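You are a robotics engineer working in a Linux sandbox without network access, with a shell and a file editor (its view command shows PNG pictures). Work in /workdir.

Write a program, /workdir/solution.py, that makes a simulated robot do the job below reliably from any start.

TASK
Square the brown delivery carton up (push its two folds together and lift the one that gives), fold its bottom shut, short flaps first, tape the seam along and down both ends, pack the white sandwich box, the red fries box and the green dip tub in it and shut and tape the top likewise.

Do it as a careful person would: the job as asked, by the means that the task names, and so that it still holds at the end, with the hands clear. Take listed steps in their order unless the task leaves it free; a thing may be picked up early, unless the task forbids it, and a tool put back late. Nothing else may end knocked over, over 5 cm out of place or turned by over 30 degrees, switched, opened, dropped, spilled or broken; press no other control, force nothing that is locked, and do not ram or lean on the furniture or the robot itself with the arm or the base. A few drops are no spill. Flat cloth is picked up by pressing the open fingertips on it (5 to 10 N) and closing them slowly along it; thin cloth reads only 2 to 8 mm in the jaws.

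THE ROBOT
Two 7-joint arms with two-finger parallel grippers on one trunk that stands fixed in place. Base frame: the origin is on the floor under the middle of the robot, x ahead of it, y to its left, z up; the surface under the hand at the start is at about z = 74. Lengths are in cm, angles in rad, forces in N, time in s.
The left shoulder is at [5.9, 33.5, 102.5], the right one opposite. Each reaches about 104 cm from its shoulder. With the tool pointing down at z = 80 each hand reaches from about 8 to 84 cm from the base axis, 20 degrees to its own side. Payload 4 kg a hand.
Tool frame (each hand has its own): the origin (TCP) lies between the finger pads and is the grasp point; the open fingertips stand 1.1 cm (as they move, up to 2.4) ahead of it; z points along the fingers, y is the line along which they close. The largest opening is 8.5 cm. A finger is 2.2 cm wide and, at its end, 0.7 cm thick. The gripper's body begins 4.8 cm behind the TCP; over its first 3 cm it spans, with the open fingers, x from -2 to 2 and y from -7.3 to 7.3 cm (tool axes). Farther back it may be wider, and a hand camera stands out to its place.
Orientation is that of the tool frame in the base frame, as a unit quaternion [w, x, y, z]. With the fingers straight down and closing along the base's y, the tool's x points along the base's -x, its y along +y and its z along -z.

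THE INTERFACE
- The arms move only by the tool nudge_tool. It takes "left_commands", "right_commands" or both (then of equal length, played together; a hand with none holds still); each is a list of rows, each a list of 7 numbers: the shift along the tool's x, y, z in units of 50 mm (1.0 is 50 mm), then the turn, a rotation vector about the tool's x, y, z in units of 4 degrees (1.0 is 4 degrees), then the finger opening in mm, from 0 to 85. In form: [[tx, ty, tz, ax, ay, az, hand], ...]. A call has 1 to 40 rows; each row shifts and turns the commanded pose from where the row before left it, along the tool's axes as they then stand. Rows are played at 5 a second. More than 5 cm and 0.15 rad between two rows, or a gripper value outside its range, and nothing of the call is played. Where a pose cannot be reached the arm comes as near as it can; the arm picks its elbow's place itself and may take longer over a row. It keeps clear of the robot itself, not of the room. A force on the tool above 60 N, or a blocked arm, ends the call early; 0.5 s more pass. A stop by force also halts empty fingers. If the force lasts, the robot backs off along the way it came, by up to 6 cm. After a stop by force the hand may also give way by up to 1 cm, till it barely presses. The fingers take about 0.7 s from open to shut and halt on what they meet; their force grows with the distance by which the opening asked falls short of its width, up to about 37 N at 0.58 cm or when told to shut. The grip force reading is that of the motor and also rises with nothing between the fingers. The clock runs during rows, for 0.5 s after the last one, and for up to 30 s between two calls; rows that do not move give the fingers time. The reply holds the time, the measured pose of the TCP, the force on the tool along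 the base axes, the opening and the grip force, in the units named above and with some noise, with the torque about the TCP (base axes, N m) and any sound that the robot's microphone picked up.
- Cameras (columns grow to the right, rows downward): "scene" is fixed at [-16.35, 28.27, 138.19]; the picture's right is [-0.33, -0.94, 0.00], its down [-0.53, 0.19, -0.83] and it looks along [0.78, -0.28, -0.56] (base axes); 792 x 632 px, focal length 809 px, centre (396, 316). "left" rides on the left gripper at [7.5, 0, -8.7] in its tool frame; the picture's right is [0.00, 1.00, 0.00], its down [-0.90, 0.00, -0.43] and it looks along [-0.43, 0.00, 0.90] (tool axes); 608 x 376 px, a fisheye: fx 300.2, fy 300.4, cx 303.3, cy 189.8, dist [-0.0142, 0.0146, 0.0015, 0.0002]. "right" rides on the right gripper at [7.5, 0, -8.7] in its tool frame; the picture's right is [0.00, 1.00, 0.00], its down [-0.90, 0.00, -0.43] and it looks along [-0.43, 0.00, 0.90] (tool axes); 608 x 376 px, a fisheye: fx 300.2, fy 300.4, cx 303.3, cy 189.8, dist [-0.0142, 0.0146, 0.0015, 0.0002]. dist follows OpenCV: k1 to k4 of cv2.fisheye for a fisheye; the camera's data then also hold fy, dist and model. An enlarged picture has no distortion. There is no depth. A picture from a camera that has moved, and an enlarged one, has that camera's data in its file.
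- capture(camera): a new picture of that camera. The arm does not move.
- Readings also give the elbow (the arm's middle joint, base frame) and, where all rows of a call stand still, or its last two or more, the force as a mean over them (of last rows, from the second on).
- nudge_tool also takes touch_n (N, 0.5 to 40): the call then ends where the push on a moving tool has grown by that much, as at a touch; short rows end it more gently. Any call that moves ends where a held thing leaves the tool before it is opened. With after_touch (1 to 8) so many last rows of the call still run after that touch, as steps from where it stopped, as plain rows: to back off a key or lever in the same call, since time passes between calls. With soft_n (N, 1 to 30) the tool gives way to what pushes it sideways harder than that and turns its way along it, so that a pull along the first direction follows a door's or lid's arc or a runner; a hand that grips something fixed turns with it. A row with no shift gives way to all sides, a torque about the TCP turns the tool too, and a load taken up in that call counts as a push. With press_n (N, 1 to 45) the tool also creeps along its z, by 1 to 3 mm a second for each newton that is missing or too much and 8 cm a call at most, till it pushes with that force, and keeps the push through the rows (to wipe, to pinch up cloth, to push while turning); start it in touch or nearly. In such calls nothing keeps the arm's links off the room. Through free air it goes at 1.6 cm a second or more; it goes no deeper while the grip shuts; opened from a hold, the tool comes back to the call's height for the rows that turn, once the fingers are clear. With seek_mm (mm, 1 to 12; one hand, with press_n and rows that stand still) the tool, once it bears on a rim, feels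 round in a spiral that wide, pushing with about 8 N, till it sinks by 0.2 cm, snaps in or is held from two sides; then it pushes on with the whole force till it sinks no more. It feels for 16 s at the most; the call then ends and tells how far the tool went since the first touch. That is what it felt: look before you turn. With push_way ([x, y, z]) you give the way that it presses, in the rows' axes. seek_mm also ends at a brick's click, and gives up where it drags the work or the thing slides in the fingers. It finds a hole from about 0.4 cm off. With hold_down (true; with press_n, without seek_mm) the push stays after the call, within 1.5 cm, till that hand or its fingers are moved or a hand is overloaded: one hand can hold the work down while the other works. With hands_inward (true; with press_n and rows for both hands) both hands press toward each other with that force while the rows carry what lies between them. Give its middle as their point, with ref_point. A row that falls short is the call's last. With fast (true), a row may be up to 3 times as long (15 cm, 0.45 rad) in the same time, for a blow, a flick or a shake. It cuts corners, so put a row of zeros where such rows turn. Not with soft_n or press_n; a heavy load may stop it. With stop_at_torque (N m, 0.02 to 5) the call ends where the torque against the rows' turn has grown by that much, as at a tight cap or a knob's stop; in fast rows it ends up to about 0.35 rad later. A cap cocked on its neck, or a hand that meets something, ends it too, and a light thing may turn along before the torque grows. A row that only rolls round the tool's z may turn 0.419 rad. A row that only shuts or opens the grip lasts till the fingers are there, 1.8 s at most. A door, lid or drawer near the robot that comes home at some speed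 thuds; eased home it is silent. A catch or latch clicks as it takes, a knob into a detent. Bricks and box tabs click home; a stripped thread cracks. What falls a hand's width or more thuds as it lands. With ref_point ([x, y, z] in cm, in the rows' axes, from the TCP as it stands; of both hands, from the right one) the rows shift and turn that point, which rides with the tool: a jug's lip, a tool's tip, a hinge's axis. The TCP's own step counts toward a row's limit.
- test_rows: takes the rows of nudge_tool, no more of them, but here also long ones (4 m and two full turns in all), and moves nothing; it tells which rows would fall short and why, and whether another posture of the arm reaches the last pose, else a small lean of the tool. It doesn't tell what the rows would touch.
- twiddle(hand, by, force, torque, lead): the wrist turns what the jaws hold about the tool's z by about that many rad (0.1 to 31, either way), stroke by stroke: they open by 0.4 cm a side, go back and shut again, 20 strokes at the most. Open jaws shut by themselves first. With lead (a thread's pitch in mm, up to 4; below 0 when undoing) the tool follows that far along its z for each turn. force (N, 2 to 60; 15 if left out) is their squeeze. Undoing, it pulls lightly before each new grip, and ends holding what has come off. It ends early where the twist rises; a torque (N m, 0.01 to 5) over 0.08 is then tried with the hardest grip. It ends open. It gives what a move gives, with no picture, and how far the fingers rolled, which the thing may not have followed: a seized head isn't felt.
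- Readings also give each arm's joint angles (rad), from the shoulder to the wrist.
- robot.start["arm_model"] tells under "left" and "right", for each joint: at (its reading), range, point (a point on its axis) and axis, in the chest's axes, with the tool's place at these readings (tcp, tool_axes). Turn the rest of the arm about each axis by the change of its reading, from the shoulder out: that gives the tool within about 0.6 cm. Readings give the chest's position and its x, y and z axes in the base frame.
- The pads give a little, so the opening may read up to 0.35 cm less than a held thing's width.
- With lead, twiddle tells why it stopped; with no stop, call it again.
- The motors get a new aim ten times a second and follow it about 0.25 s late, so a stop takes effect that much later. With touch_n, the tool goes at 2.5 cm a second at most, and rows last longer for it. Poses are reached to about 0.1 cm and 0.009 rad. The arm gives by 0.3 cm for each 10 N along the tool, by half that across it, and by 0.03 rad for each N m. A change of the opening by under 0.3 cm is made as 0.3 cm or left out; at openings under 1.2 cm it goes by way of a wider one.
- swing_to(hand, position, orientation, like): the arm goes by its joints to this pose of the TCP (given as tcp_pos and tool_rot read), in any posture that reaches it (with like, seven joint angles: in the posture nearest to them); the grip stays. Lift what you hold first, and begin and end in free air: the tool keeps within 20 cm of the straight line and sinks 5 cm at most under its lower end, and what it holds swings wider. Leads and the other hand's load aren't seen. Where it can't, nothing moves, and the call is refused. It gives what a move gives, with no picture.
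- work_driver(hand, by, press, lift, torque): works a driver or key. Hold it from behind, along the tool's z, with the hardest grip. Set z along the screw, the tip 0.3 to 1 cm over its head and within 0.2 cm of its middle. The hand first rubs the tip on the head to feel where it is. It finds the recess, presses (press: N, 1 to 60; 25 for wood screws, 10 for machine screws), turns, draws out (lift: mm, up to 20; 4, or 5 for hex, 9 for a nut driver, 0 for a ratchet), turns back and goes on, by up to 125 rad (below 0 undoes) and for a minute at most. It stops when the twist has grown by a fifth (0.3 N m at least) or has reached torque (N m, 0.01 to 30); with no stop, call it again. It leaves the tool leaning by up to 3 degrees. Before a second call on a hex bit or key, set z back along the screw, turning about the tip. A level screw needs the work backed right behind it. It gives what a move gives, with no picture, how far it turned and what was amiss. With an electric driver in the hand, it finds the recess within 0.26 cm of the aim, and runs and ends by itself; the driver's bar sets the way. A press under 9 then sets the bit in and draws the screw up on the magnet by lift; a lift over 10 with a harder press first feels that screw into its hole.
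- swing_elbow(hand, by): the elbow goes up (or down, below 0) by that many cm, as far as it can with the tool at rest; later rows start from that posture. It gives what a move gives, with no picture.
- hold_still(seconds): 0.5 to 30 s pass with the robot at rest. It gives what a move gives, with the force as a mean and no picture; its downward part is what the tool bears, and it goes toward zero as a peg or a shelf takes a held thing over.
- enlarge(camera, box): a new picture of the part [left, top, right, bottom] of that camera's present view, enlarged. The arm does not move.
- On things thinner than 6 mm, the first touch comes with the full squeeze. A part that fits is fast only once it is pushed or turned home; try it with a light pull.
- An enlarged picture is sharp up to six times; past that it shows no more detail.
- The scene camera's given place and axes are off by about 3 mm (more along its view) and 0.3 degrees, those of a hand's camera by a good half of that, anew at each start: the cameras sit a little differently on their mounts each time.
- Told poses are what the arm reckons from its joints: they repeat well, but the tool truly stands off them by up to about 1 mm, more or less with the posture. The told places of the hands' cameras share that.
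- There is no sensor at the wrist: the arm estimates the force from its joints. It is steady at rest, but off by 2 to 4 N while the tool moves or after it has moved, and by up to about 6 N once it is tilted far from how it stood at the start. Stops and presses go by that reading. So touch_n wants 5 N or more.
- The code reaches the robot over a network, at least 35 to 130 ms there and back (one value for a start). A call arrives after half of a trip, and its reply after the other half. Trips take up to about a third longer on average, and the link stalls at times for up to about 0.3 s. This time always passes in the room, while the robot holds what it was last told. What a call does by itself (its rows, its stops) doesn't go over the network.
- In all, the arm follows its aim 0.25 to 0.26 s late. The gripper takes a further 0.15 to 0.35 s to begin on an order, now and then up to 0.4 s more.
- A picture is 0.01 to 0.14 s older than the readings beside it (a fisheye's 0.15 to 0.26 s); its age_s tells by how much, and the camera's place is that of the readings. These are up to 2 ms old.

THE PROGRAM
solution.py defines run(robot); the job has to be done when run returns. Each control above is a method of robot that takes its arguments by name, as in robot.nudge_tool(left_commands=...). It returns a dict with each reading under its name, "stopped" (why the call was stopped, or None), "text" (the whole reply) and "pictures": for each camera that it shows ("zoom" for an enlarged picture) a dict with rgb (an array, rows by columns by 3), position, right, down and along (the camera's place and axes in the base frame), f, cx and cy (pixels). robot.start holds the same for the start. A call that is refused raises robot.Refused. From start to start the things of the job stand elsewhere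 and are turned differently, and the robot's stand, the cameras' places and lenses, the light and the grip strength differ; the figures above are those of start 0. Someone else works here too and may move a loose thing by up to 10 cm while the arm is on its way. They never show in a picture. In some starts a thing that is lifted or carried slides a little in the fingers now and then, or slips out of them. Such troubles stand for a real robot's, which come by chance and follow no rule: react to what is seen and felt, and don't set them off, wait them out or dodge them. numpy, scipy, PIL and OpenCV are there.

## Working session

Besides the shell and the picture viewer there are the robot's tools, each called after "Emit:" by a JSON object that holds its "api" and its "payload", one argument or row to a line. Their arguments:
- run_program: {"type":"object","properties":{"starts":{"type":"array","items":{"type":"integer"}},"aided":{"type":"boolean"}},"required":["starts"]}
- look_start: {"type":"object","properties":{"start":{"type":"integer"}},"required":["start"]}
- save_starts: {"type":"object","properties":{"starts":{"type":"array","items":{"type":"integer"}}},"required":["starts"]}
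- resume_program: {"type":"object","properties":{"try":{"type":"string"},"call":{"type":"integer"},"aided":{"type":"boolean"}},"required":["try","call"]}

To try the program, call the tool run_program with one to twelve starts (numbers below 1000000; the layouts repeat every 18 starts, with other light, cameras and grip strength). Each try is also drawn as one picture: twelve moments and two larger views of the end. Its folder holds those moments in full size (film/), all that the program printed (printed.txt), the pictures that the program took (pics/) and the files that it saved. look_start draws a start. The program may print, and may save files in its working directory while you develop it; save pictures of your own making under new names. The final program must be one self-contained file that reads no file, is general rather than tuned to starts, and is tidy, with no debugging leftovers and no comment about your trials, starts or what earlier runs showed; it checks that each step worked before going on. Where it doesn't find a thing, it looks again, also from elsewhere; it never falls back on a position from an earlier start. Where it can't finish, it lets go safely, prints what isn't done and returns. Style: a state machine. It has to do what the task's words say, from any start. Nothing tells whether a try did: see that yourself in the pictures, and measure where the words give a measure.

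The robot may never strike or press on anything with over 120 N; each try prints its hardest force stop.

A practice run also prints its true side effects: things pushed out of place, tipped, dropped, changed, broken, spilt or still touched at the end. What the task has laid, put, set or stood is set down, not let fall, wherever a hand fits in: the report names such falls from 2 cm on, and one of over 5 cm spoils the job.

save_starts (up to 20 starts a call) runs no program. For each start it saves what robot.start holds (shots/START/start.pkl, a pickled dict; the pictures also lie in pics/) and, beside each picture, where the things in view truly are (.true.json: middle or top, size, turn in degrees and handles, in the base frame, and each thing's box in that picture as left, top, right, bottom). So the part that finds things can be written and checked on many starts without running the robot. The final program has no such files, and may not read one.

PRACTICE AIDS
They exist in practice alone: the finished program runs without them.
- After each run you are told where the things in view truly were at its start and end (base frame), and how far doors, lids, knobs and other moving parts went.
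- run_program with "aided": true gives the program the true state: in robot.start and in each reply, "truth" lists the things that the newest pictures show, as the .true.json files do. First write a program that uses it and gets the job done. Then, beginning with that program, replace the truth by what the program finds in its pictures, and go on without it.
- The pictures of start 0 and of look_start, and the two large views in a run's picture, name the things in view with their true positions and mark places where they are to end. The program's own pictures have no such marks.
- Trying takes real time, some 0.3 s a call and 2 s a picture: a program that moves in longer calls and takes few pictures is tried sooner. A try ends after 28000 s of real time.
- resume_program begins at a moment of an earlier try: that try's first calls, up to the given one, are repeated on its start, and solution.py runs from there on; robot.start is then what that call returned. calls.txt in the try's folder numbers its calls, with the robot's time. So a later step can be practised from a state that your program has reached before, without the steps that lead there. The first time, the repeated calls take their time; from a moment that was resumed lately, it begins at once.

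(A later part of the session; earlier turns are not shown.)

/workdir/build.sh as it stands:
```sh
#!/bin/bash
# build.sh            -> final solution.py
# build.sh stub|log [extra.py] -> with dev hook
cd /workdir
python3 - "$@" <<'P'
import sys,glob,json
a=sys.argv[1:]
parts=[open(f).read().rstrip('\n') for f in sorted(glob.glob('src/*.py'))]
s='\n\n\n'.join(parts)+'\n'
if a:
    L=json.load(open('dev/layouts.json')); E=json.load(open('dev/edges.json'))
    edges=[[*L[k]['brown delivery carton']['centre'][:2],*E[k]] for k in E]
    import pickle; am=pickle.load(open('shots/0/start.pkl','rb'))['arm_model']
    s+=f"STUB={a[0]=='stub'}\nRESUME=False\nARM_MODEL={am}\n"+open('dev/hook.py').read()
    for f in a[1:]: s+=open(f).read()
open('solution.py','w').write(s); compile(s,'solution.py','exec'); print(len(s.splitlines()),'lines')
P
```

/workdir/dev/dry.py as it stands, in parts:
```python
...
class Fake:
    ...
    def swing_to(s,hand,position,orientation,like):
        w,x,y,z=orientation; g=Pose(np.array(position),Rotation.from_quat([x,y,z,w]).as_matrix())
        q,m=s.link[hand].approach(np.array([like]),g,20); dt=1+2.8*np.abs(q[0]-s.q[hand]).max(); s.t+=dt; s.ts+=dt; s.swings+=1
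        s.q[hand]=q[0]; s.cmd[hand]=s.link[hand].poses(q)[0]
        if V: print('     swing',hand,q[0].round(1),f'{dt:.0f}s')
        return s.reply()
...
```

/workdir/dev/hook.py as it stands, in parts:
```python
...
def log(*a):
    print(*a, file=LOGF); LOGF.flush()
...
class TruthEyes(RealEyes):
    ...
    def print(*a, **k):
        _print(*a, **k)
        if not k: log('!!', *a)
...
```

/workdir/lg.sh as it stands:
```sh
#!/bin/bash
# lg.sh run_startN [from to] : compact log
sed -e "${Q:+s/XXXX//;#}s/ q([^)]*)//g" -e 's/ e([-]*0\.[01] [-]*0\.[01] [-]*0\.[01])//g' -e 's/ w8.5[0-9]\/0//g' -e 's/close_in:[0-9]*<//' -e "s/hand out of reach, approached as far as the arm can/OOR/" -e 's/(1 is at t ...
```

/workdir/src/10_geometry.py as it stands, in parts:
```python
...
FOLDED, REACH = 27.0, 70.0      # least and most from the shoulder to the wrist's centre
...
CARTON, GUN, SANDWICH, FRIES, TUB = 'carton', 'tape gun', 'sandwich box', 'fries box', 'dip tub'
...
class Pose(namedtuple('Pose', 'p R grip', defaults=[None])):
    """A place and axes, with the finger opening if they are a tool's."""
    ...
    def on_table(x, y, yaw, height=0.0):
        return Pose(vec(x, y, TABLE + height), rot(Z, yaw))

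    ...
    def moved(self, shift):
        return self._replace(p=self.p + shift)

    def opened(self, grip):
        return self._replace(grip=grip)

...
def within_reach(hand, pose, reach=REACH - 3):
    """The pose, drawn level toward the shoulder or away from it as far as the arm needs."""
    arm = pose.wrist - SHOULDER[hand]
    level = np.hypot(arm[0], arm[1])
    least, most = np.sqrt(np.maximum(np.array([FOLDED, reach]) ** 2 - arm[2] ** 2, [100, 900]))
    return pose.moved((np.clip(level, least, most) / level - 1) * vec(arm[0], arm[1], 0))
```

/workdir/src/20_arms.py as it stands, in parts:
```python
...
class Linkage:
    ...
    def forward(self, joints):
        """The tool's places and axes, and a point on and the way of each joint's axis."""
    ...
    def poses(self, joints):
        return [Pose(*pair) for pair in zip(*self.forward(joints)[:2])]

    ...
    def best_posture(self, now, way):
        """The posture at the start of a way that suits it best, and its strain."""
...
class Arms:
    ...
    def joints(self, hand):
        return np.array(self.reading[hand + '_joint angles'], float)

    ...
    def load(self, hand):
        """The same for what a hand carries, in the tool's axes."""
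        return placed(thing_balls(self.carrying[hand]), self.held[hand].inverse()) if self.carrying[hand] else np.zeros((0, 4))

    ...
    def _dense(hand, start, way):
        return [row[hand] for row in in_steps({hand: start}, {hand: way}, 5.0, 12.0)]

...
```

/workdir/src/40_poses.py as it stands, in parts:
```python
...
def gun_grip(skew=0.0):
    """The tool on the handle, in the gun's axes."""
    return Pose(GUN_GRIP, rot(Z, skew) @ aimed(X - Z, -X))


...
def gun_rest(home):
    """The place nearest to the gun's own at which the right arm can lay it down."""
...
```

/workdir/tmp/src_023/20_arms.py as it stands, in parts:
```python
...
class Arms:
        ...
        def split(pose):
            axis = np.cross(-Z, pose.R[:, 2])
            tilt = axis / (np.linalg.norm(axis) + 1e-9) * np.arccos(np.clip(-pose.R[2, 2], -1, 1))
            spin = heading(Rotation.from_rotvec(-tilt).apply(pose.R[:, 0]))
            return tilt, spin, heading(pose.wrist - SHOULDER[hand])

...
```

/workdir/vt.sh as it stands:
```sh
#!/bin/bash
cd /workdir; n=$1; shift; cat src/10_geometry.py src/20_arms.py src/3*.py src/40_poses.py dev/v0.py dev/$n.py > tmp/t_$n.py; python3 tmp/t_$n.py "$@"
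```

```bash
cd /workdir && Q=1 W=330 ./lg.sh 024_start4 | grep -n -B4 -A6 "REFUSED" | head -24; echo; Q=1 W=330 ./lg.sh 024_start7 | grep -n -B3 -A5 "REFUSED" | head -34
```

```text
203-[247] 500s pick:463<pack:413 |r p(-31.2 -13.3 4.2) F(-1 1 2) w5.12/11 q(0.4 0.7 -0.1 2.1 1.4 -0.5 -0.4)
204-[248] 501s pick:468<pack:413 |r p(-31.2 -13.3 6.2) e(0.0 -0.0 2.0) F(0 -1 0) w5.12/10 q(0.4 0.7 -0.1 2.1 1.5 -0.5 -0.6) => lw=90 d(0.0 0.0) 0 t90 in(-0.7 0.0 0.9)
205-[250] 503s rise:67<pick:469 |r p(-31.4 -13.3 26.2) e(-0.2 0.0 20.0) F(-1 -0 1) w5.12/11 q(0.6 0.2 0.1 1.9 2.3 -0.8 -1.5)
206-[251] 505s find_carton:104 swing_to |r p(-29.7 -4.0 37.4) e(1.5 9.3 11.2) F(-0 -2 1) w5.12/11 q(0.6 0.1 0.1 1.9 2.1 -0.6 -1.5) like(0.0 0.0 0.0 0.0 -0.0 -0.0 0.0) => lw=90 d(0.0 0.0) 0 t90 in(-0.7 -0.0 0.9)
207:[252] find_carton:104 REFUSED swing_to it found no way there; nothing moved
208-!! pack: it found no way there; nothing moved
209-[252] 507s back_off:75<recover:31 |l p(-70.4 9.7 36.0) F(1 -0 1) w7.03/0 q(-0.5 0.0 -0.0 1.7 -0.1 1.2 0.5) => lw=90 d(0.0 0.0) 0 t90 in(-0.7 0.0 0.9)
210-[253] 508s back_off:76<recover:31 |l p(-70.7 9.1 39.4) e(-0.3 -0.6 3.5) F(2 0 0) w7.03/0 q(-0.5 -0.0 -0.0 1.6 -0.1 1.3 0.5) => lw=90 d(0.0 0.0) 0 t90 in(-0.7 -0.0 0.9)
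211-[254] 510s find_carton:104 swing_to |r p(-26.0 0.8 49.4) e(3.7 4.9 12.0) F(0 -1 0) w5.12/10 q(0.6 0.1 0.1 1.8 2.0 -0.4 -1.6) like(0.0 0.0 0.0 -0.0 0.0 -0.0 -0.0)
212:[255] find_carton:104 REFUSED swing_to it found no way there; nothing moved
213-!! pack: it found no way there; nothing moved
214-[255] 512s back_off:75<recover:31 |l p(-70.7 9.1 39.4) F(2 0 0) w8.04/0 q(-0.5 -0.0 -0.0 1.6 -0.1 1.3 0.5)
215-[256] 513s back_off:76<recover:31 |l p(-70.9 8.5 42.9) e(-0.2 -0.6 3.5) F(2 -1 2) w8.04/0 q(-0.5 -0.0 -0.0 1.5 -0.1 1.4 0.5)
216-[257] 515s find_carton:104 swing_to |r p(-20.9 2.1 60.6) e(5.1 1.3 11.2) F(-1 -2 1) w5.12/11 q(0.6 -0.0 0.1 1.7 1.9 -0.3 -1.6) like(-0.0 0.0 -0.0 -0.0 0.0 -0.0 -0.0) => lw=90 d(0.0 0.0) 0 t90 in(-0.8 -0.0 0.9)
217:[258] find_carton:104 REFUSED swing_to it found no way there; nothing moved
218-!! pack: it found no way there; nothing moved
219-[258] 516s back_off:75<recover:31 |l p(-70.9 8.5 42.8) F(2 0 1) q(-0.5 -0.0 -0.0 1.5 -0.1 1.4 0.5) => lw=90 d(0.0 0.0) 0 t90 in(-0.7 -0.0 0.9)
220-[259] 518s back_off:76<recover:31 |l p(-71.2 7.9 46.3) e(-0.3 -0.6 3.4) F(1 0 0) q(-0.5 -0.0 -0.0 1.4 -0.1 1.5 0.5)
221-[260] 520s find_carton:104 swing_to |r p(-15.9 0.7 70.1) e(5.1 -1.4 9.5) F(-3 -0 1) w5.12/10 q(0.5 -0.1 0.1 1.7 1.8 -0.1 -1.6) like(-0.0 -0.0 -0.0 -0.0 0.0 -0.0 -0.0) => lw=90 d(0.0 0.0) 0 t90 in(-0.7 -0.1 0.8)
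222:[261] find_carton:104 REFUSED swing_to it found no way there; nothing moved
223-!! pack: it found no way there; nothing moved
224-[261] 521s back_off:75<recover:31 |l p(-71.2 7.9 46.3) F(1 -0 0) q(-0.5 -0.0 -0.0 1.4 -0.1 1.5 0.5) => lw=90 d(0.0 0.0) 0 t90 in(-0.7 0.0 0.9)
225-[262] 522s back_off:76<recover:31 |l p(-71.5 7.3 49.7) e(-0.3 -0.6 3.4) F(2 1 1) q(-0.5 -0.0 -0.0 1.3 -0.1 1.6 0.5) => lw=90 d(0.0 0.0) 0 t90 in(-0.7 -0.0 0.9)
226-!! Not done: packing it, taping its top

35-   see likeliest  (1, 90, 0, 0, 0)  1.2s
36-[45] 102s find_carton:104 |r p(17.9 -0.4 30.7) e(-1.7 0.2 11.6) F(1 -1 -1) q(0.0 0.6 0.6 1.2 -0.8 1.3 -0.5) => lw=89 d(0.0 0.0) 0 t90
37-[46] 104s find_carton:104 swing_to |l p(-24.6 20.4 22.3) e(-5.4 19.7 3.9) F(-1 -0 -3) w6.00/0 q(-0.5 1.1 -1.4 1.4 -2.1 -0.8 0.1) like(0.0 -0.0 0.0 -0.0 -0.0 0.0 0.0)
38:[47] find_carton:104 REFUSED swing_to it found no way there; nothing moved
39-!! fold_short: it found no way there; nothing moved
40-[47] 106s back_off:75<recover:31 |l p(-24.7 20.4 22.3) F(-1 -0 -3) w7.01/0 q(-0.5 1.1 -1.4 1.4 -2.1 -0.8 0.1)
41-[48] 108s back_off:76<recover:31 |l p(-26.2 19.9 25.3) e(-1.5 -0.5 3.0) F(-1 -2 -2) w7.01/0 q(-0.5 1.1 -1.5 1.4 -2.1 -0.9 0.1)
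42-[49] 109s back_off:75<recover:31 |r p(17.9 -0.4 30.7) F(1 -0 -1) w0.99/0 q(0.0 0.6 0.6 1.2 -0.8 1.3 -0.5)
43-[50] 111s back_off:76<recover:31 |r p(18.5 -1.6 33.9) e(0.6 -1.2 3.2) F(0 1 -2) w0.99/0 q(-0.0 0.6 0.6 1.2 -0.8 1.4 -0.5)
--
133-[156] 341s tape:331 |l p(-7.3 6.6 25.3) e(-0.1 -0.1 5.6) F(-1 0 -3) q(0.1 1.1 -0.9 0.7 0.0 1.2 1.3) => Kbf=90 rbf=90 fbf=90 lbf=90 lw=90 d(0.6 0.9) 5 t90 in(-3.9 1.7 3.8)
134-[157] 343s tape:333 |l p(-17.4 6.7 29.3) e(-10.1 0.1 4.0) F(-1 1 -1) q(-0.2 1.0 -1.0 1.0 -0.0 1.2 1.3) => Kbf=90 rbf=90 fbf=90 lbf=90 lw=90 d(0.6 0.9) 5 t90 in(-3.9 1.7 3.9)
135-[158] 344s return_gun:373 swing_to |r p(19.5 -1.8 57.6) e(-3.7 -1.8 13.9) F(-1 0 -6) w2.21/39 q(-0.7 0.2 -0.5 1.3 -0.4 0.8 0.6) like(-0.0 0.0 -0.0 -0.0 0.0 0.0 -0.0) => Kbf=90 rbf=90 fbf=90 lbf=90 lw=90 d(0.6 0.9) 5 t90 in(-3.8 1.7 3.9)
136:[159] return_gun:373 REFUSED swing_to it found no way there; nothing moved
137-!! return_gun: it found no way there; nothing moved
138-[159] 346s back_off:75<recover:31 |l p(-17.3 6.7 29.3) F(-1 0 -2) w0.99/0 q(-0.2 1.0 -1.0 1.0 -0.0 1.2 1.3) => Kbf=90 rbf=90 fbf=90 lbf=90 lw=90 d(0.6 0.9) 5 t90 in(-3.9 1.7 3.9)
139-[160] 348s back_off:76<recover:31 |l p(-18.8 7.6 32.0) e(-1.5 0.9 2.7) F(-1 -0 -1) w0.99/0 q(-0.2 1.0 -1.0 0.9 -0.0 1.3 1.3)
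140-[161] 348s rise:67<back_off:77 |l p(-18.8 7.7 32.9) e(0.0 0.0 0.9) F(-1 -0 -3) w0.99/0 q(-0.2 0.9 -1.0 0.9 -0.0 1.3 1.3)
141-[162] 350s return_gun:373 swing_to |r p(18.7 -2.2 61.2) e(-0.8 -0.4 3.6) F(-1 1 -5) w2.21/39 q(-0.7 0.1 -0.5 1.4 -0.5 0.7 0.4) like(0.1 -0.0 0.1 -0.0 -0.0 0.0 0.0)
142:[163] return_gun:373 REFUSED swing_to it found no way there; nothing moved
143-!! return_gun: it found no way there; nothing moved
144-[163] 352s back_off:75<recover:31 |l p(-18.8 7.7 32.9) F(-1 -0 -3) w2.00/0 q(-0.2 0.9 -1.0 0.9 -0.0 1.3 1.3)
145-[164] 353s back_off:76<recover:31 |l p(-20.4 8.7 35.6) e(-1.6 1.0 2.8) F(-0 -0 -3) w2.00/0 q(-0.2 0.9 -1.0 0.8 -0.1 1.4 1.3)
146-[165] 355s return_gun:373 swing_to |r p(18.0 -2.9 64.3) e(-0.7 -0.7 3.0) F(-1 0 -5) w2.21/39 q(-0.7 0.0 -0.5 1.4 -0.5 0.6 0.2) like(0.1 -0.0 0.1 0.0 -0.0 0.0 0.0)
147:[166] return_gun:373 REFUSED swing_to it found no way there; nothing moved
148-!! return_gun: it found no way there; nothing moved
149-[166] 357s back_off:75<recover:31 |l p(-20.4 8.7 35.6) F(-0 -0 -2) w3.01/0 q(-0.2 0.9 -1.0 0.8 -0.1 1.4 1.3)
150-[167] 358s back_off:76<recover:31 |l p(-21.9 9.6 38.3) e(-1.5 0.9 2.7) F(-1 -1 -2) w3.01/0 q(-0.2 0.9 -1.0 0.8 -0.1 1.5 1.3)
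151-[168] 360s return_gun:373 swing_to |r p(17.5 -3.8 67.0) e(-0.6 -0.9 2.7) F(-2 -1 -5) w2.21/38 q(-0.7 -0.0 -0.5 1.4 -0.6 0.5 0.0) like(0.1 -0.0 0.1 -0.0 0.0 0.0 -0.0)
152:[169] return_gun:373 REFUSED swing_to it found no way there; nothing moved
153-!! return_gun: it found no way there; nothing moved
154-[169] 362s back_off:75<recover:31 |l p(-21.9 9.6 38.2) F(-1 -1 -2) w4.00/0 q(-0.2 0.9 -1.0 0.7 -0.1 1.5 1.3) => Kbf=90 rbf=90 fbf=90 lbf=90 lw=90 d(0.6 0.9) 5 t90 in(-3.8 1.7 3.9)
155-[170] 363s back_off:76<recover:31 |l p(-23.6 10.6 41.0) e(-1.7 0.9 2.7) F(1 -1 -2) w4.00/0 q(-0.2 0.9 -1.0 0.6 -0.1 1.6 1.3)
156-!! Not done: packing it, taping its top
```

```bash
cd /workdir && ls runs/024_start4 | head -20; grep -n "swing_to" runs/024_start4/calls.txt | tail -8 | cut -c1-400; tail -12 runs/024_start4/calls.txt | cut -c1-300
```

```text
calls.txt
film
film.png
log.txt
look_0003_likeliest.pkl
look_0003_survey.pkl
look_0010_carton.pkl
look_0026_likeliest.pkl
look_0030_carton.pkl
look_0039_likeliest.pkl
look_0048_carton.pkl
look_0060_likeliest.pkl
look_0066_carton.pkl
look_0079_likeliest.pkl
look_0083_carton.pkl
look_0094_likeliest.pkl
look_0098_gun.pkl
look_0102_hand.pkl
look_0110_carton.pkl
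look_0148_gun.pkl
193:193 410.3 s swing_to
238:238 483.8 s swing_to
239:239 489.1 s swing_to
240:240 490.4 s swing_to
251:251 505.1 s swing_to
254:254 510.0 s swing_to
257:257 514.7 s swing_to
260:260 519.6 s swing_to
251 505.1 s swing_to
252 506.8 s nudge_tool
253 508.2 s nudge_tool
254 510.0 s swing_to
255 511.8 s nudge_tool
256 513.2 s nudge_tool
257 514.7 s swing_to
258 516.5 s nudge_tool
259 517.9 s nudge_tool
260 519.6 s swing_to
261 521.0 s nudge_tool
262 522.4 s nudge_tool
```

```bash
cd /workdir && cat > dev/v6.py <<'E'
import re
for run in sorted(glob.glob('runs/024_start*')):
    last={}
    for l in open(run+'/log.txt'):
        if 'REFUSED' in l: print(run[5:],'REFUSED after',last.get('r'),last.get('l'))
        for h,q in re.findall(r'\|([lr]) p.*? q\(([^)]*)\)',l):
            q=np.array(q.split(),float)
            if 'swing_to' in l and h in last and np.abs(q-last[h]).max()>1.2: print(run[5:],l.split(' swing_to')[0],h,last[h],'->',q)
            last[h]=q
E
./vt.sh v6 | cut -c1-200 | head -70
```

```text
024_start1 [27] 76s close_in:84<carry:212 l [-0.5  1.4 -1.3  1.2  0.1  0.9  1.5] -> [-0.4  1.5 -1.3  1.9 -0.4 -0.7 -0.2]
024_start1 [43] 105s close_in:84<find_carton:104 l [-0.5  1.1 -1.4  1.4 -2.1 -0.9  0.1] -> [-0.   0.7 -0.8  1.4 -0.9 -0.1  0.1]
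024_start1 [109] 244s close_in:84<find_carton:104 l [-0.   0.6 -0.4  2.   0.8 -0.8  0.6] -> [ 0.3  0.5 -0.5  1.2  0.1  0.6  0.6]
024_start1 [145] 332s return_gun:373 r [-0.1  0.3  0.5  1.3 -0.9  1.1  0.9] -> [-0.7  0.7  0.2  1.3 -1.1  1.1 -1. ]
024_start1 [163] 368s close_in:84<carry:212 l [-0.5  0.8 -1.1  2.2  0.5 -0.4  0.4] -> [ 0.4  0.9 -0.7  2.2 -0.8 -1.3 -1.3]
024_start1 [206] 445s park:425<pack:412 l [ 0.3  1.1 -1.1  1.5 -1.7 -1.4  1.1] -> [-0.6  0.6 -1.1  1.6 -0.9 -0.1  0.9]
024_start1 [207] 450s park:425<pack:412 l [-0.6  0.6 -1.1  1.6 -0.9 -0.1  0.9] -> [-1.4  0.1 -1.   1.7 -0.1  1.2  0.5]
024_start1 [289] 602s close_in:84<pick:458 r [-0.3  0.4 -0.4  1.3 -0.2  1.1 -0.6] -> [ 0.2  0.6 -0.9  1.8  1.6  0.6 -1.3]
024_start1 [374] 778s close_in:84<find_carton:104 l [ 0.3  0.8 -0.1  2.   0.6 -1.   0.7] -> [ 0.6  0.6  0.   1.4 -0.5  0.5  0.9]
024_start1 [410] 865s return_gun:373 r [-1.1  0.6 -1.4  1.4  0.7  0.9 -0. ] -> [-1.1  0.7 -0.5  1.3 -0.5  0.8 -1.3]
024_start1 [430] 903s finish:478 l [-0.4  1.2 -1.2  2.2  0.  -0.6  1.2] -> [-1.4  0.1 -1.   1.7 -0.1  1.2  0.5]
024_start10 [6] 21s close_in:84<find_carton:104 l [ 0.1  0.6 -0.8  1.5 -0.7  0.1  1.6] -> [ 0.3  0.9 -0.9  1.6 -1.8 -1.1  0.8]
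024_start10 [29] 80s close_in:84<carry:212 l [-0.4  0.7 -0.7  2.4  0.2 -1.   0.2] -> [ 0.2  1.  -0.8  2.3 -0.8 -1.6 -1.3]
024_start10 [362] 710s close_in:84<find_carton:104 l [ 0.2  0.5 -0.1  2.1  0.6 -1.   0.6] -> [ 0.6  0.5  0.1  1.5 -0.6  0.5  1. ]
024_start10 [413] 825s finish:478 l [-0.5  1.2 -1.2  2.3  0.  -0.7  1.2] -> [-1.4  0.1 -1.   1.7 -0.1  1.2  0.5]
024_start12 [6] 18s close_in:84<find_carton:104 l [-0.1  0.4 -0.6  1.5  0.2  1.3  2.3] -> [ 1.1  0.8  1.   1.6 -1.2  0.9  0.6]
024_start12 [34] 85s close_in:84<carry:212 l [-0.3  0.6 -0.6  1.8 -1.1  0.6  2.1] -> [-0.3  0.8 -0.8  2.  -0.6 -0.1  0.8]
024_start12 [35] 89s close_in:84<carry:212 l [-0.3  0.8 -0.8  2.  -0.6 -0.1  0.8] -> [-0.3  0.9 -1.1  2.2 -0.3 -0.9 -0.4]
024_start12 [52] 121s close_in:84<find_carton:104 l [-0.4  1.1 -1.4  1.4 -2.1 -0.8  0. ] -> [ 0.1  0.8 -0.8  1.4 -0.9 -0.   0. ]
024_start12 [108] 242s close_in:84<fetch_gun:298 r [-0.8  0.4 -0.4  1.4 -0.5  1.2 -0.7] -> [-0.8  0.5 -0.1  2.  -1.8  0.6 -0.5]
024_start12 [120] 260s close_in:84<find_carton:104 l [ 0.2  0.6 -0.3  2.   0.7 -0.8  0.7] -> [ 0.4  0.5 -0.5  1.2  0.1  0.6  0.5]
024_start12 REFUSED after [-0.8  0.4 -0.1  1.9 -1.7  0.5 -0.5] [ 0.4  0.7 -0.5  1.1  0.   0.7  0.5]
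024_start12 REFUSED after [-0.6  0.2 -0.   1.4 -0.8  1.   0.9] [-0.1  0.9 -1.   1.1 -0.   1.1  1.3]
024_start12 REFUSED after [-0.6  0.1 -0.   1.5 -0.9  0.9  0.7] [-0.1  0.9 -1.   1.  -0.   1.2  1.3]
024_start12 [176] 383s watch:109<inspect:387 l [-0.1  0.9 -1.   0.9 -0.   1.3  1.2] -> [-0.4  0.9 -1.2  2.2  0.1 -0.4  0.9]
024_start12 [183] 398s close_in:84<carry:212 l [-0.3  0.8 -1.2  2.2 -0.1 -0.5  0.7] -> [ 0.8  0.7 -0.5  1.9 -1.2 -1.2 -1.1]
024_start12 [357] 730s close_in:84<find_carton:104 l [ 0.5  0.6  0.   2.1  0.7 -1.3  0.4] -> [ 0.8  0.4  0.3  1.5  2.1 -0.7 -1.8]
024_start12 [361] 744s close_in:84<find_carton:104 r [-1.   0.2 -0.1  1.9 -1.6  0.6 -0.6] -> [-1.3  0.6 -1.3  1.2  0.3  1.   0.3]
024_start12 [415] 859s finish:478 l [ 0.3  0.7 -0.3  2.4  0.6 -1.1  0.1] -> [-0.6  0.4 -0.7  2.   0.3  0.1  0.2]
024_start15 [25] 68s close_in:84<carry:212 l [-0.5  1.3 -1.3  1.3  0.   0.7  1.4] -> [-0.3  1.4 -1.3  1.9 -0.3 -0.8 -0.4]
024_start15 [104] 230s close_in:84<find_carton:104 l [-0.2  0.6 -0.5  2.   0.9 -0.7  0.7] -> [ 0.1  0.5 -0.6  1.3  0.1  0.6  0.6]
024_start15 REFUSED after [-0.8  0.5 -0.3  1.6 -1.4  0.3 -0.8] [ 0.1  0.7 -0.7  1.2  0.   0.8  0.6]
024_start15 REFUSED after [-0.4  0.4 -0.2  1.2 -0.5  0.9  0.6] [-0.3  1.  -1.   1.   0.   1.3  1.3]
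024_start15 REFUSED after [-0.4  0.3 -0.2  1.2 -0.6  0.8  0.4] [-0.3  1.  -1.   0.9 -0.   1.4  1.3]
024_start15 REFUSED after [-0.4  0.3 -0.2  1.2 -0.6  0.8  0.4] [-0.3  1.  -1.   0.8 -0.   1.5  1.3]
024_start15 REFUSED after [-0.4  0.3 -0.2  1.2 -0.6  0.8  0.4] [-0.3  1.  -1.   0.7 -0.   1.6  1.3]
024_start17 [6] 21s close_in:84<find_carton:104 l [ 0.3  0.8 -0.7  1.4 -0.7  0.1  1.5] -> [ 0.5  0.9 -0.8  1.5 -1.9 -1.2  0.7]
024_start17 [173] 372s close_in:84<carry:212 l [-0.6  0.7 -1.1  2.2  0.6 -0.5  0.1] -> [ 0.2  0.7 -0.8  2.2 -0.7 -1.3 -1.1]
024_start17 [251] 506s close_in:84<pick:458 r [ 0.1  0.4 -0.4  1.1  0.4  1.3 -0.1] -> [ 0.2  0.5 -0.9  1.8  1.6  0.7 -1.3]
024_start17 [339] 674s close_in:84<find_carton:104 l [-0.   0.8 -0.2  2.   0.7 -1.   0.8] -> [ 0.4  0.6 -0.2  1.4 -0.4  0.5  1. ]
024_start17 [393] 790s finish:478 l [-0.6  1.2 -1.2  2.2  0.  -0.4  1.3] -> [-1.4  0.1 -1.   1.7 -0.1  1.2  0.5]
024_start2 [6] 25s close_in:84<find_carton:104 l [ 0.2  0.6 -0.1  1.6 -1.   0.2 -1. ] -> [ 0.2  0.7 -0.8  1.8 -1.8 -1.   0.8]
024_start2 [29] 81s close_in:84<carry:212 l [-0.5  0.7 -0.6  2.4  0.4 -1.   0. ] -> [ 0.1  1.  -0.8  2.4 -0.9 -1.7 -1.4]
024_start4 [6] 21s close_in:84<find_carton:104 l [ 0.3  0.8 -0.8  1.4 -0.8  0.1  1.5] -> [ 0.5  0.9 -0.8  1.6 -1.9 -1.2  0.7]
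024_start4 [106] 232s close_in:84<find_carton:104 l [-0.1  0.6 -0.5  2.   0.8 -0.7  0.7] -> [ 0.2  0.5 -0.6  1.3  0.1  0.6  0.6]
024_start4 [158] 350s close_in:84<carry:212 l [-0.5  0.7 -1.1  2.2  0.5 -0.4  0.1] -> [ 0.3  0.7 -0.8  2.2 -0.6 -1.2 -1.1]
024_start4 [192] 409s close_in:84<pick:458 r [-0.4  0.8 -0.4  0.9 -0.3  1.3 -0.6] -> [ 0.3  0.9 -1.   0.9  0.8  1.4  0.8]
024_start4 [239] 489s close_in:84<pick:458 r [-0.2  0.6 -0.8  1.2  0.7  1.2 -0.2] -> [ 0.4  0.4 -0.1  2.   1.7 -0.4 -0.8]
024_start4 REFUSED after [ 0.6  0.1  0.1  1.9  2.1 -0.6 -1.5] [-0.5  0.  -0.   1.7 -0.1  1.2  0.5]
024_start4 REFUSED after [ 0.6  0.1  0.1  1.8  2.  -0.4 -1.6] [-0.5 -0.  -0.   1.6 -0.1  1.3  0.5]
024_start4 REFUSED after [ 0.6 -0.   0.1  1.7  1.9 -0.3 -1.6] [-0.5 -0.  -0.   1.5 -0.1  1.4  0.5]
024_start4 REFUSED after [ 0.5 -0.1  0.1  1.7  1.8 -0.1 -1.6] [-0.5 -0.  -0.   1.4 -0.1  1.5  0.5]
024_start5 [6] 22s close_in:84<find_carton:104 l [ 0.3  0.6 -0.7  1.4 -0.8  0.   1.4] -> [ 0.7  0.9 -0.7  1.3 -2.1 -1.3  0.6]
024_start5 [42] 106s close_in:84<find_carton:104 l [-0.2  0.7 -1.3  1.4 -2.2 -0.9  0.2] -> [ 0.3  0.4 -0.7  1.4 -1.  -0.1  0.2]
024_start5 REFUSED after [-0.7  0.7 -0.5  1.1 -0.5  1.   0.8] [-0.2  0.7 -0.5  2.   0.9 -0.7  0.6]
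024_start5 [243] 492s close_in:84<pick:458 r [ 0.1  0.5 -0.3  1.2 -0.   1.1  0.3] -> [ 0.4  0.6 -0.9  2.  -1.1 -0.3  1.4]
024_start5 [267] 534s close_in:84<find_carton:104 r [ 0.2  0.8 -0.4  1.2 -2.2 -1.4  1.3] -> [-0.2  0.8 -0.5  1.2 -1.  -0.2  0.1]
024_start5 [333] 671s close_in:84<find_carton:104 l [ 0.2  0.8 -0.1  2.   0.7 -1.   0.7] -> [ 0.4  0.6 -0.1  1.3 -0.3  0.4  0.9]
024_start5 [385] 784s finish:478 l [-0.4  1.1 -1.2  2.2 -0.  -0.3  1.2] -> [-1.1  0.2 -1.1  1.7 -0.1  1.   0.6]
024_start7 REFUSED after [ 0.   0.6  0.6  1.2 -0.8  1.3 -0.5] [-0.5  1.1 -1.4  1.4 -2.1 -0.8  0.1]
024_start7 [119] 252s close_in:84<find_carton:104 l [-0.   0.6 -0.4  2.   0.8 -0.8  0.7] -> [ 0.2  0.5 -0.6  1.2  0.1  0.6  0.6]
024_start7 [123] 267s close_in:84<find_carton:104 r [-0.4  0.4  0.4  1.8 -1.8  0.7 -0.8] -> [-0.7  0.4 -0.5  1.1 -0.5  1.   0.6]
024_start7 REFUSED after [-0.7  0.2 -0.5  1.3 -0.4  0.8  0.6] [-0.2  1.  -1.   1.  -0.   1.2  1.3]
024_start7 REFUSED after [-0.7  0.1 -0.5  1.4 -0.5  0.7  0.4] [-0.2  0.9 -1.   0.9 -0.   1.3  1.3]
024_start7 REFUSED after [-0.7  0.  -0.5  1.4 -0.5  0.6  0.2] [-0.2  0.9 -1.   0.8 -0.1  1.4  1.3]
024_start7 REFUSED after [-0.7 -0.  -0.5  1.4 -0.6  0.5  0. ] [-0.2  0.9 -1.   0.8 -0.1  1.5  1.3]
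```

```bash
cd /workdir && python3 -c "
import pickle;am=pickle.load(open('shots/0/start.pkl','rb'))['arm_model'];print(am['right']['range'],am['left']['range'])"
cat > dev/x1.py <<'E'

RESUME=True
def resume(job,tap):
    arms=job.arms; L=arms.linkage['right']
    arms.carrying['right'],arms.held['right']=GUN,gun_grip(); arms.aim['right']=arms.aim['right'].opened(0)
    grip=gun_rest(Pose.on_table(71,-64,-17,3))@gun_grip()
    way=[within_reach('right', grip.moved(10 * Z), REACH), grip]
    posture=L.best_posture(arms.joints('right'),arms._dense('right',way[0],way))[0]
    posture=posture+np.array([0,-.2,0,0,0,0,0])
    def go(end,depth):
        now=arms.joints('right'); path=np.linspace(now,end,17); P=L.forward(path)[0]; tool=L.poses(end[None])[0]
        bow=np.linalg.norm(P-np.linspace(P[0],P[-1],17),axis=1).max()
        log('try',depth,now,end,'bow',round(bow,1),'sink',round(P[[0,-1],2].min()-P[:,2].min(),1),'len',round(np.linalg.norm(P[-1]-P[0]),1),P[0],P[-1])
        x,y,z,w=Rotation.from_matrix(tool.R).as_quat()
        try: arms.reading=tap.swing_to(hand='right',position=tool.p.tolist(),orientation=[w,x,y,z],like=end.tolist())
        except tap.Refused as e:
            if depth<3: go((now+end)/2,depth+1); go(end,depth+1)
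    start=arms.joints('right')
    go(posture,0); go(start,0)
    for d in (-.15,-.3,-.5):
        go(start+[0,d,0,0,0,0,0],0); go(posture+[0,d+.2,0,0,0,0,0],0)
E
./build.sh stub dev/x1.py
```

```text
[[-3.05433, 3.05433], [-2.19911, 2.19911], [-3.05433, 3.05433], [0.03491, 2.53073], [-3.05433, 3.05433], [-2.04204, 2.04204], [-3.05433, 3.05433]] [[-3.05433, 3.05433], [-2.19911, 2.19911], [-3.05433, 3.05433], [0.03491, 2.53073], [-3.05433, 3.05433], [-2.04204, 2.04204], [-3.05433, 3.05433]]
1670 lines
```

Emit:
{"api": "resume_program", "payload": {
  "try": "024_start7",
  "call": 157,
  "aided": true
}}

```text
start 7: the program ran to its end; ended at 427 s after 40 calls; force stops 0; side effects: order gun is still touched; picture: runs/025_start7/film.png
truly, at the start (base frame, cm): brown delivery carton middle [60.8, -15.5, 74.2], turned -100.0 degrees; white sandwich box middle [87.9, 13.3, 77.3], turned -89.0 degrees; brown delivery carton inside top [56.4, -14.8, 82.8], turned -100.0 degrees; red fries box middle [78.4, 13.5, 77.2], turned -94.0 degrees; green dip tub middle [69.4, 13.7, 77.1], turned -91.0 degrees; brown delivery carton back bottom flap middle [48.6, -30.6, 75.2], turned to 0.0 degrees (shut 90.0, open 0.0); brown delivery carton right bottom flap middle [48.4, -34.2, 74.5], turned to -0.0 degrees (shut 90.0, open 0.0); brown delivery carton back wall middle [57.8, -32.3, 75.2], turned to 178.0 degrees (shut 90.0, open 0.0); brown delivery carton front bottom flap middle [51.5, -13.9, 74.2], turned to 0.0 degrees (shut 90.0, open 0.0); brown delivery carton left bottom flap middle [52.5, -10.5, 74.9], turned to 0.0 degrees (shut 90.0, open 0.0); brown delivery carton right wall middle [57.2, -35.8, 74.5], turned to 2.0 degrees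 (shut 90.0, open 0.0); brown delivery carton left wall middle [61.4, -12.1, 74.9], turned to 2.0 degrees (shut 90.0, open 0.0); brown delivery carton back top flap middle [67.1, -33.9, 75.2], turned to 0.0 degrees (shut 90.0, open 0.0); brown delivery carton right top flap middle [66.1, -37.3, 74.5], turned to -0.0 degrees (shut 90.0, open 0.0); brown delivery carton front top flap middle [70.0, -17.2, 74.2], turned to 0.0 degrees (shut 90.0, open 0.0); brown delivery carton left top flap middle [70.3, -13.6, 74.9], turned to 0.0 degrees (shut 90.0, open 0.0)
truly, at the end (base frame, cm): brown delivery carton middle [55.3, -24.8, 87.6], turned -63.0 degrees; white sandwich box middle [87.9, 13.3, 77.3], turned -89.0 degrees; brown delivery carton inside top [63.0, -20.9, 92.1], turned -63.0 degrees; red fries box middle [78.4, 13.5, 77.2], turned -94.0 degrees; green dip tub middle [69.4, 13.7, 77.1], turned -91.0 degrees; red tape gun middle [68.2, -65.5, 112.5], turned -15.0 degrees; brown delivery carton left bottom flap middle [59.5, -13.9, 92.3], turned to 90.0 degrees (shut 90.0, open 0.0); brown delivery carton left wall middle [57.6, -10.0, 87.6], turned to 89.9 degrees (shut 90.0, open 0.0); brown delivery carton back bottom flap middle [66.9, -18.9, 92.7], turned to 90.3 degrees (shut 90.0, open 0.0); brown delivery carton back wall middle [70.8, -17.0, 87.6], turned to 90.1 degrees (shut 90.0, open 0.0); brown delivery carton front bottom flap middle [59.1, -22.8, 92.7], turned to 90.2 degrees (shut 90.0, open 0.0); brown delivery carton left top flap middle [57.6, -10.0, 78.7], turned to 0.0 degrees (shut 90.0, open 0.0); brown delivery carton right bottom flap middle [66.6, -27.9, 92.3], turned to 90.0 degrees (shut 90.0, open 0.0); brown delivery carton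 back top flap middle [70.7, -17.0, 78.3], turned to 1.2 degrees (shut 90.0, open 0.0); brown delivery carton front top flap middle [55.2, -24.8, 78.3], turned to -0.5 degrees (shut 90.0, open 0.0); brown delivery carton right wall middle [68.5, -31.8, 87.6], turned to 89.9 degrees (shut 90.0, open 0.0)
truly, parts that move: brown delivery carton back bottom flap turns from 90 (shut) to 0 (open) degrees: 0 at the start, 0 to 90.3 on the way, 90.3 at the end; brown delivery carton right bottom flap turns from 90 (shut) to 0 (open) degrees: -0 at the start, -0 to 127.4 on the way, 90 at the end; brown delivery carton back wall turns from 90 (shut) to 0 (open) degrees: 178 at the start, 45 to 178 on the way, 90.1 at the end; brown delivery carton front bottom flap turns from 90 (shut) to 0 (open) degrees: 0 at the start, 0 to 90.3 on the way, 90.2 at the end; brown delivery carton left bottom flap turns from 90 (shut) to 0 (open) degrees: 0 at the start, 0 to 130.1 on the way, 90 at the end; brown delivery carton right wall turns from 90 (shut) to 0 (open) degrees: 2 at the start, 2 to 135 on the way, 89.9 at the end; brown delivery carton left wall turns from 90 (shut) to 0 (open) degrees: 2 at the start, 2 to 135 on the way, 89.9 at the end; brown delivery carton back top flap turns from 90 (shut) to 0 (open) degrees: 0 at the start, 0 to 1.9 on the way, 1.2 at the end
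```

```bash
cd /workdir && grep -E "^try|REFUSED" runs/025_start7/log.txt | cut -c1-190
```

```text
try 0 [-0.64  0.42 -0.45  1.23 -0.34  0.9   0.79] [-1.21  0.71 -0.94  1.91 -0.98 -0.41 -1.56] bow 8.1 sink 0.0 len 33.3 [ 70.53 -41.47 117.87] [ 62.03 -65.93  96.93]
[1]  REFUSED swing_to it found no way there; nothing moved
try 1 [-0.64  0.42 -0.45  1.23 -0.34  0.9   0.79] [-0.92  0.57 -0.69  1.57 -0.66  0.24 -0.39] bow 2.0 sink 0.0 len 13.7 [ 70.53 -41.47 117.87] [ 73.87 -51.92 109.72]
try 1 [-0.92  0.56 -0.68  1.57 -0.69  0.26 -0.36] [-1.21  0.71 -0.94  1.91 -0.98 -0.41 -1.56] bow 2.2 sink 0.0 len 22.3 [ 73.88 -51.98 109.68] [ 62.03 -65.93  96.93]
[3]  REFUSED swing_to it found no way there; nothing moved
try 2 [-0.92  0.56 -0.68  1.57 -0.69  0.26 -0.36] [-1.06  0.64 -0.81  1.74 -0.83 -0.08 -0.96] bow 0.6 sink 0.0 len 10.3 [ 73.88 -51.98 109.68] [ 70.09 -59.52 103.7 ]
try 2 [-1.06  0.63 -0.79  1.74 -0.87 -0.06 -0.93] [-1.21  0.71 -0.94  1.91 -0.98 -0.41 -1.56] bow 0.5 sink 0.0 len 12.2 [ 70.   -59.54 103.64] [ 62.03 -65.93  96.93]
try 0 [-1.18  0.69 -0.89  1.92 -0.94 -0.38 -1.62] [-0.64  0.42 -0.45  1.23 -0.34  0.9   0.79] bow 7.7 sink 0.0 len 33.3 [ 62.01 -65.81  96.83] [ 70.53 -41.47 117.87]
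[6]  REFUSED swing_to it found no way there; nothing moved
try 1 [-1.18  0.69 -0.89  1.92 -0.94 -0.38 -1.62] [-0.91  0.55 -0.67  1.57 -0.64  0.26 -0.42] bow 2.2 sink 0.0 len 22.0 [ 62.01 -65.81  96.83] [ 73.51 -51.96 109.4 ]
[6]  REFUSED swing_to it found no way there; nothing moved
try 2 [-1.18  0.69 -0.89  1.92 -0.94 -0.38 -1.62] [-1.05  0.62 -0.78  1.74 -0.79 -0.06 -1.02] bow 0.6 sink 0.0 len 12.2 [ 62.01 -65.81  96.83] [ 69.82 -59.33 103.56]
try 2 [-1.03  0.61 -0.75  1.75 -0.49 -0.06 -1.33] [-0.91  0.55 -0.67  1.57 -0.64  0.26 -0.42] bow 0.5 sink 0.0 len 10.2 [ 69.75 -59.35 103.52] [ 73.51 -51.96 109.4 ]
try 1 [-0.9   0.55 -0.65  1.57 -0.67  0.26 -0.39] [-0.64  0.42 -0.45  1.23 -0.34  0.9   0.79] bow 2.0 sink 0.0 len 13.7 [ 73.51 -51.87 109.52] [ 70.53 -41.47 117.87]
try 0 [-0.63  0.42 -0.44  1.23 -0.35  0.9   0.79] [-0.64  0.27 -0.45  1.23 -0.34  0.9   0.79] bow 0.2 sink 0.0 len 8.8 [ 70.6  -41.53 117.91] [ 68.16 -39.73 126.21]
try 0 [-0.63  0.27 -0.45  1.23 -0.34  0.9   0.79] [-1.21  0.76 -0.94  1.91 -0.98 -0.41 -1.56] bow 8.9 sink 0.0 len 41.4 [ 68.18 -39.72 126.08] [ 61.91 -65.61  94.41]
[10]  REFUSED swing_to it found no way there; nothing moved
try 1 [-0.63  0.27 -0.45  1.23 -0.34  0.9   0.79] [-0.92  0.52 -0.69  1.57 -0.66  0.24 -0.39] bow 2.2 sink 0.0 len 18.9 [ 68.18 -39.72 126.08] [ 73.63 -51.54 112.42]
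try 1 [-0.91  0.51 -0.67  1.57 -0.68  0.26 -0.37] [-1.21  0.76 -0.94  1.91 -0.98 -0.41 -1.56] bow 2.5 sink 0.0 len 25.6 [ 73.62 -51.59 112.4 ] [ 61.91 -65.61  94.41]
[11]  REFUSED swing_to it found no way there; nothing moved
try 2 [-0.91  0.51 -0.67  1.57 -0.68  0.26 -0.37] [-1.06  0.63 -0.8   1.74 -0.83 -0.08 -0.97] bow 0.6 sink 0.0 len 12.3 [ 73.62 -51.59 112.4 ] [ 70.1  -59.48 103.66]
try 2 [-1.06  0.63 -0.79  1.74 -0.81 -0.07 -0.99] [-1.21  0.76 -0.94  1.91 -0.98 -0.41 -1.56] bow 0.7 sink 0.0 len 13.8 [ 70.06 -59.5  103.73] [ 61.91 -65.61  94.41]
try 0 [-1.19  0.74 -0.89  1.91 -0.95 -0.38 -1.62] [-0.64  0.12 -0.45  1.23 -0.34  0.9   0.79] bow 9.7 sink 0.0 len 48.9 [ 61.88 -65.64  94.28] [ 64.82 -37.26 134.02]
[13]  REFUSED swing_to it found no way there; nothing moved
try 1 [-1.19  0.74 -0.89  1.91 -0.95 -0.38 -1.62] [-0.91  0.43 -0.67  1.57 -0.64  0.26 -0.41] bow 2.7 sink 0.0 len 28.8 [ 61.88 -65.64  94.28] [ 72.75 -50.97 116.49]
[13]  REFUSED swing_to it found no way there; nothing moved
try 2 [-1.19  0.74 -0.89  1.91 -0.95 -0.38 -1.62] [-1.05  0.58 -0.78  1.74 -0.79 -0.06 -1.01] bow 0.7 sink 0.0 len 15.3 [ 61.88 -65.64  94.28] [ 69.83 -59.37 105.7 ]
try 2 [-1.03  0.57 -0.75  1.74 -0.45 -0.05 -1.37] [-0.91  0.43 -0.67  1.57 -0.64  0.26 -0.41] bow 0.7 sink 0.0 len 13.8 [ 69.93 -59.25 105.83] [ 72.75 -50.97 116.49]
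try 1 [-0.91  0.43 -0.67  1.57 -0.67  0.26 -0.4 ] [-0.64  0.12 -0.45  1.23 -0.34  0.9   0.79] bow 2.5 sink 0.0 len 23.6 [ 72.76 -50.98 116.51] [ 64.82 -37.26 134.02]
try 0 [-0.64  0.12 -0.46  1.24 -0.34  0.9   0.78] [-1.21  0.61 -0.94  1.91 -0.98 -0.41 -1.56] bow 9.4 sink 0.0 len 43.3 [ 64.79 -37.2  133.98] [ 62.14 -66.21 102.01]
[16]  REFUSED swing_to it found no way there; nothing moved
try 1 [-0.64  0.12 -0.46  1.24 -0.34  0.9   0.78] [-0.93  0.36 -0.7   1.57 -0.66  0.24 -0.39] bow 2.4 sink 0.0 len 19.8 [ 64.79 -37.2  133.98] [ 72.28 -49.87 120.74]
try 1 [-0.91  0.36 -0.67  1.57 -0.69  0.25 -0.36] [-1.21  0.61 -0.94  1.91 -0.98 -0.41 -1.56] bow 2.6 sink 0.0 len 26.7 [ 72.25 -49.9  120.64] [ 62.14 -66.21 102.01]
[17]  REFUSED swing_to it found no way there; nothing moved
try 2 [-0.91  0.36 -0.67  1.57 -0.69  0.25 -0.36] [-1.06  0.48 -0.8   1.74 -0.83 -0.08 -0.96] bow 0.6 sink 0.0 len 12.9 [ 72.25 -49.9  120.64] [ 69.63 -58.81 111.69]
try 2 [-1.04  0.47 -0.77  1.74 -0.74 -0.07 -1.06] [-1.21  0.61 -0.94  1.91 -0.98 -0.41 -1.56] bow 0.8 sink 0.0 len 14.3 [ 69.59 -58.75 111.61] [ 62.14 -66.21 102.01]
try 0 [-1.19  0.59 -0.89  1.91 -0.95 -0.37 -1.6 ] [-0.64 -0.08 -0.45  1.23 -0.34  0.9   0.79] bow 10.7 sink 0.0 len 53.2 [ 62.12 -66.24 101.94] [ 58.97 -32.96 143.3 ]
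[19]  REFUSED swing_to it found no way there; nothing moved
try 1 [-1.19  0.59 -0.89  1.91 -0.95 -0.37 -1.6 ] [-0.91  0.25 -0.67  1.57 -0.65  0.26 -0.41] bow 3.0 sink 0.0 len 31.1 [ 62.12 -66.24 101.94] [ 70.72 -48.39 125.84]
[19]  REFUSED swing_to it found no way there; nothing moved
try 2 [-1.19  0.59 -0.89  1.91 -0.95 -0.37 -1.6 ] [-1.05  0.42 -0.78  1.74 -0.8  -0.06 -1.  ] bow 0.8 sink 0.0 len 16.4 [ 62.12 -66.24 101.94] [ 69.19 -58.31 114.46]
try 2 [-1.05  0.42 -0.79  1.75 -0.74 -0.08 -1.05] [-0.91  0.25 -0.67  1.57 -0.65  0.26 -0.41] bow 0.7 sink 0.0 len 15.3 [ 69.09 -58.31 114.35] [ 70.72 -48.39 125.84]
try 1 [-0.89  0.25 -0.64  1.58 -0.71  0.26 -0.35] [-0.64 -0.08 -0.45  1.23 -0.34  0.9   0.79] bow 2.9 sink 0.0 len 26.1 [ 70.68 -48.39 125.83] [ 58.97 -32.96 143.3 ]
try 0 [-0.61 -0.08 -0.43  1.23 -0.33  0.91  0.78] [-1.21  0.41 -0.94  1.91 -0.98 -0.41 -1.56] bow 10.3 sink 0.0 len 45.1 [ 58.92 -32.94 143.31] [ 61.81 -65.35 112.12]
[24]  REFUSED swing_to it found no way there; nothing moved
try 1 [-0.61 -0.08 -0.43  1.23 -0.33  0.91  0.78] [-0.91  0.17 -0.68  1.57 -0.65  0.25 -0.39] bow 2.6 sink 0.0 len 20.9 [ 58.92 -32.94 143.31] [ 69.61 -45.94 130.89]
try 1 [-0.88  0.16 -0.65  1.57 -0.7   0.26 -0.35] [-1.21  0.41 -0.94  1.91 -0.98 -0.41 -1.56] bow 2.7 sink 0.0 len 28.0 [ 69.59 -45.89 130.76] [ 61.81 -65.35 112.12]
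[25]  REFUSED swing_to it found no way there; nothing moved
try 2 [-0.88  0.16 -0.65  1.57 -0.7   0.26 -0.35] [-1.05  0.29 -0.79  1.74 -0.84 -0.08 -0.96] bow 0.7 sink 0.0 len 13.5 [ 69.59 -45.89 130.76] [ 68.35 -56.11 121.96]
try 2 [-1.03  0.28 -0.76  1.74 -0.83 -0.06 -0.96] [-1.21  0.41 -0.94  1.91 -0.98 -0.41 -1.56] bow 0.7 sink 0.0 len 15.0 [ 68.36 -56.1  121.96] [ 61.81 -65.35 112.12]
```

```bash
cd /workdir && python3 -c "
import json,glob
for s in range(18):
    seen={}
    for f in glob.glob(f'shots/{s}/pics/*.true.json'):
        d=json.load(open(f))
        for t in (d if isinstance(d,list) else d.get('things',d.get('truth',[]))):
            if 'carton' not in t['name']: seen[t['name']]=t['centre']
    print(s,{k:[round(x) for x in v] for k,v in seen.items() if 'box' not in k and 'tub' not in k})
" | cut -c1-260
python3 -c "
from PIL import Image
ims=[Image.open(f'runs/024_start{s}/film/'+sorted(__import__('os').listdir(f'runs/024_start{s}/film'))[-1]) for s in (2,7)]
print([i.size for i in ims])"; ls runs/024_start2/film
```

```text
0 {'black order board': [49, 29, 75]}
1 {}
2 {'black order board': [52, 29, 75]}
3 {'black order board': [40, 25, 75]}
4 {'black order board': [46, 8, 75]}
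5 {'black order board': [39, 11, 75]}
6 {'black order board': [52, 13, 75]}
7 {}
8 {'black order board': [46, 19, 75]}
9 {}
10 {'black order board': [49, 22, 75]}
11 {'black order board': [54, 21, 75]}
12 {'black order board': [70, 14, 75]}
13 {'black order board': [45, 9, 75]}
14 {'red tape gun': [68, -64, 77], 'black order board': [79, 14, 75]}
15 {'black order board': [76, 12, 75]}
16 {'black order board': [38, 7, 75]}
17 {'black order board': [44, 15, 75]}
[(640, 400), (640, 400)]
00_0s.png
01_25s.png
02_49s.png
03_75s.png
04_100s.png
05_128s.png
06_154s.png
07_188s.png
08_223s.png
09_266s.png
10_296s.png
11_320s.png
```

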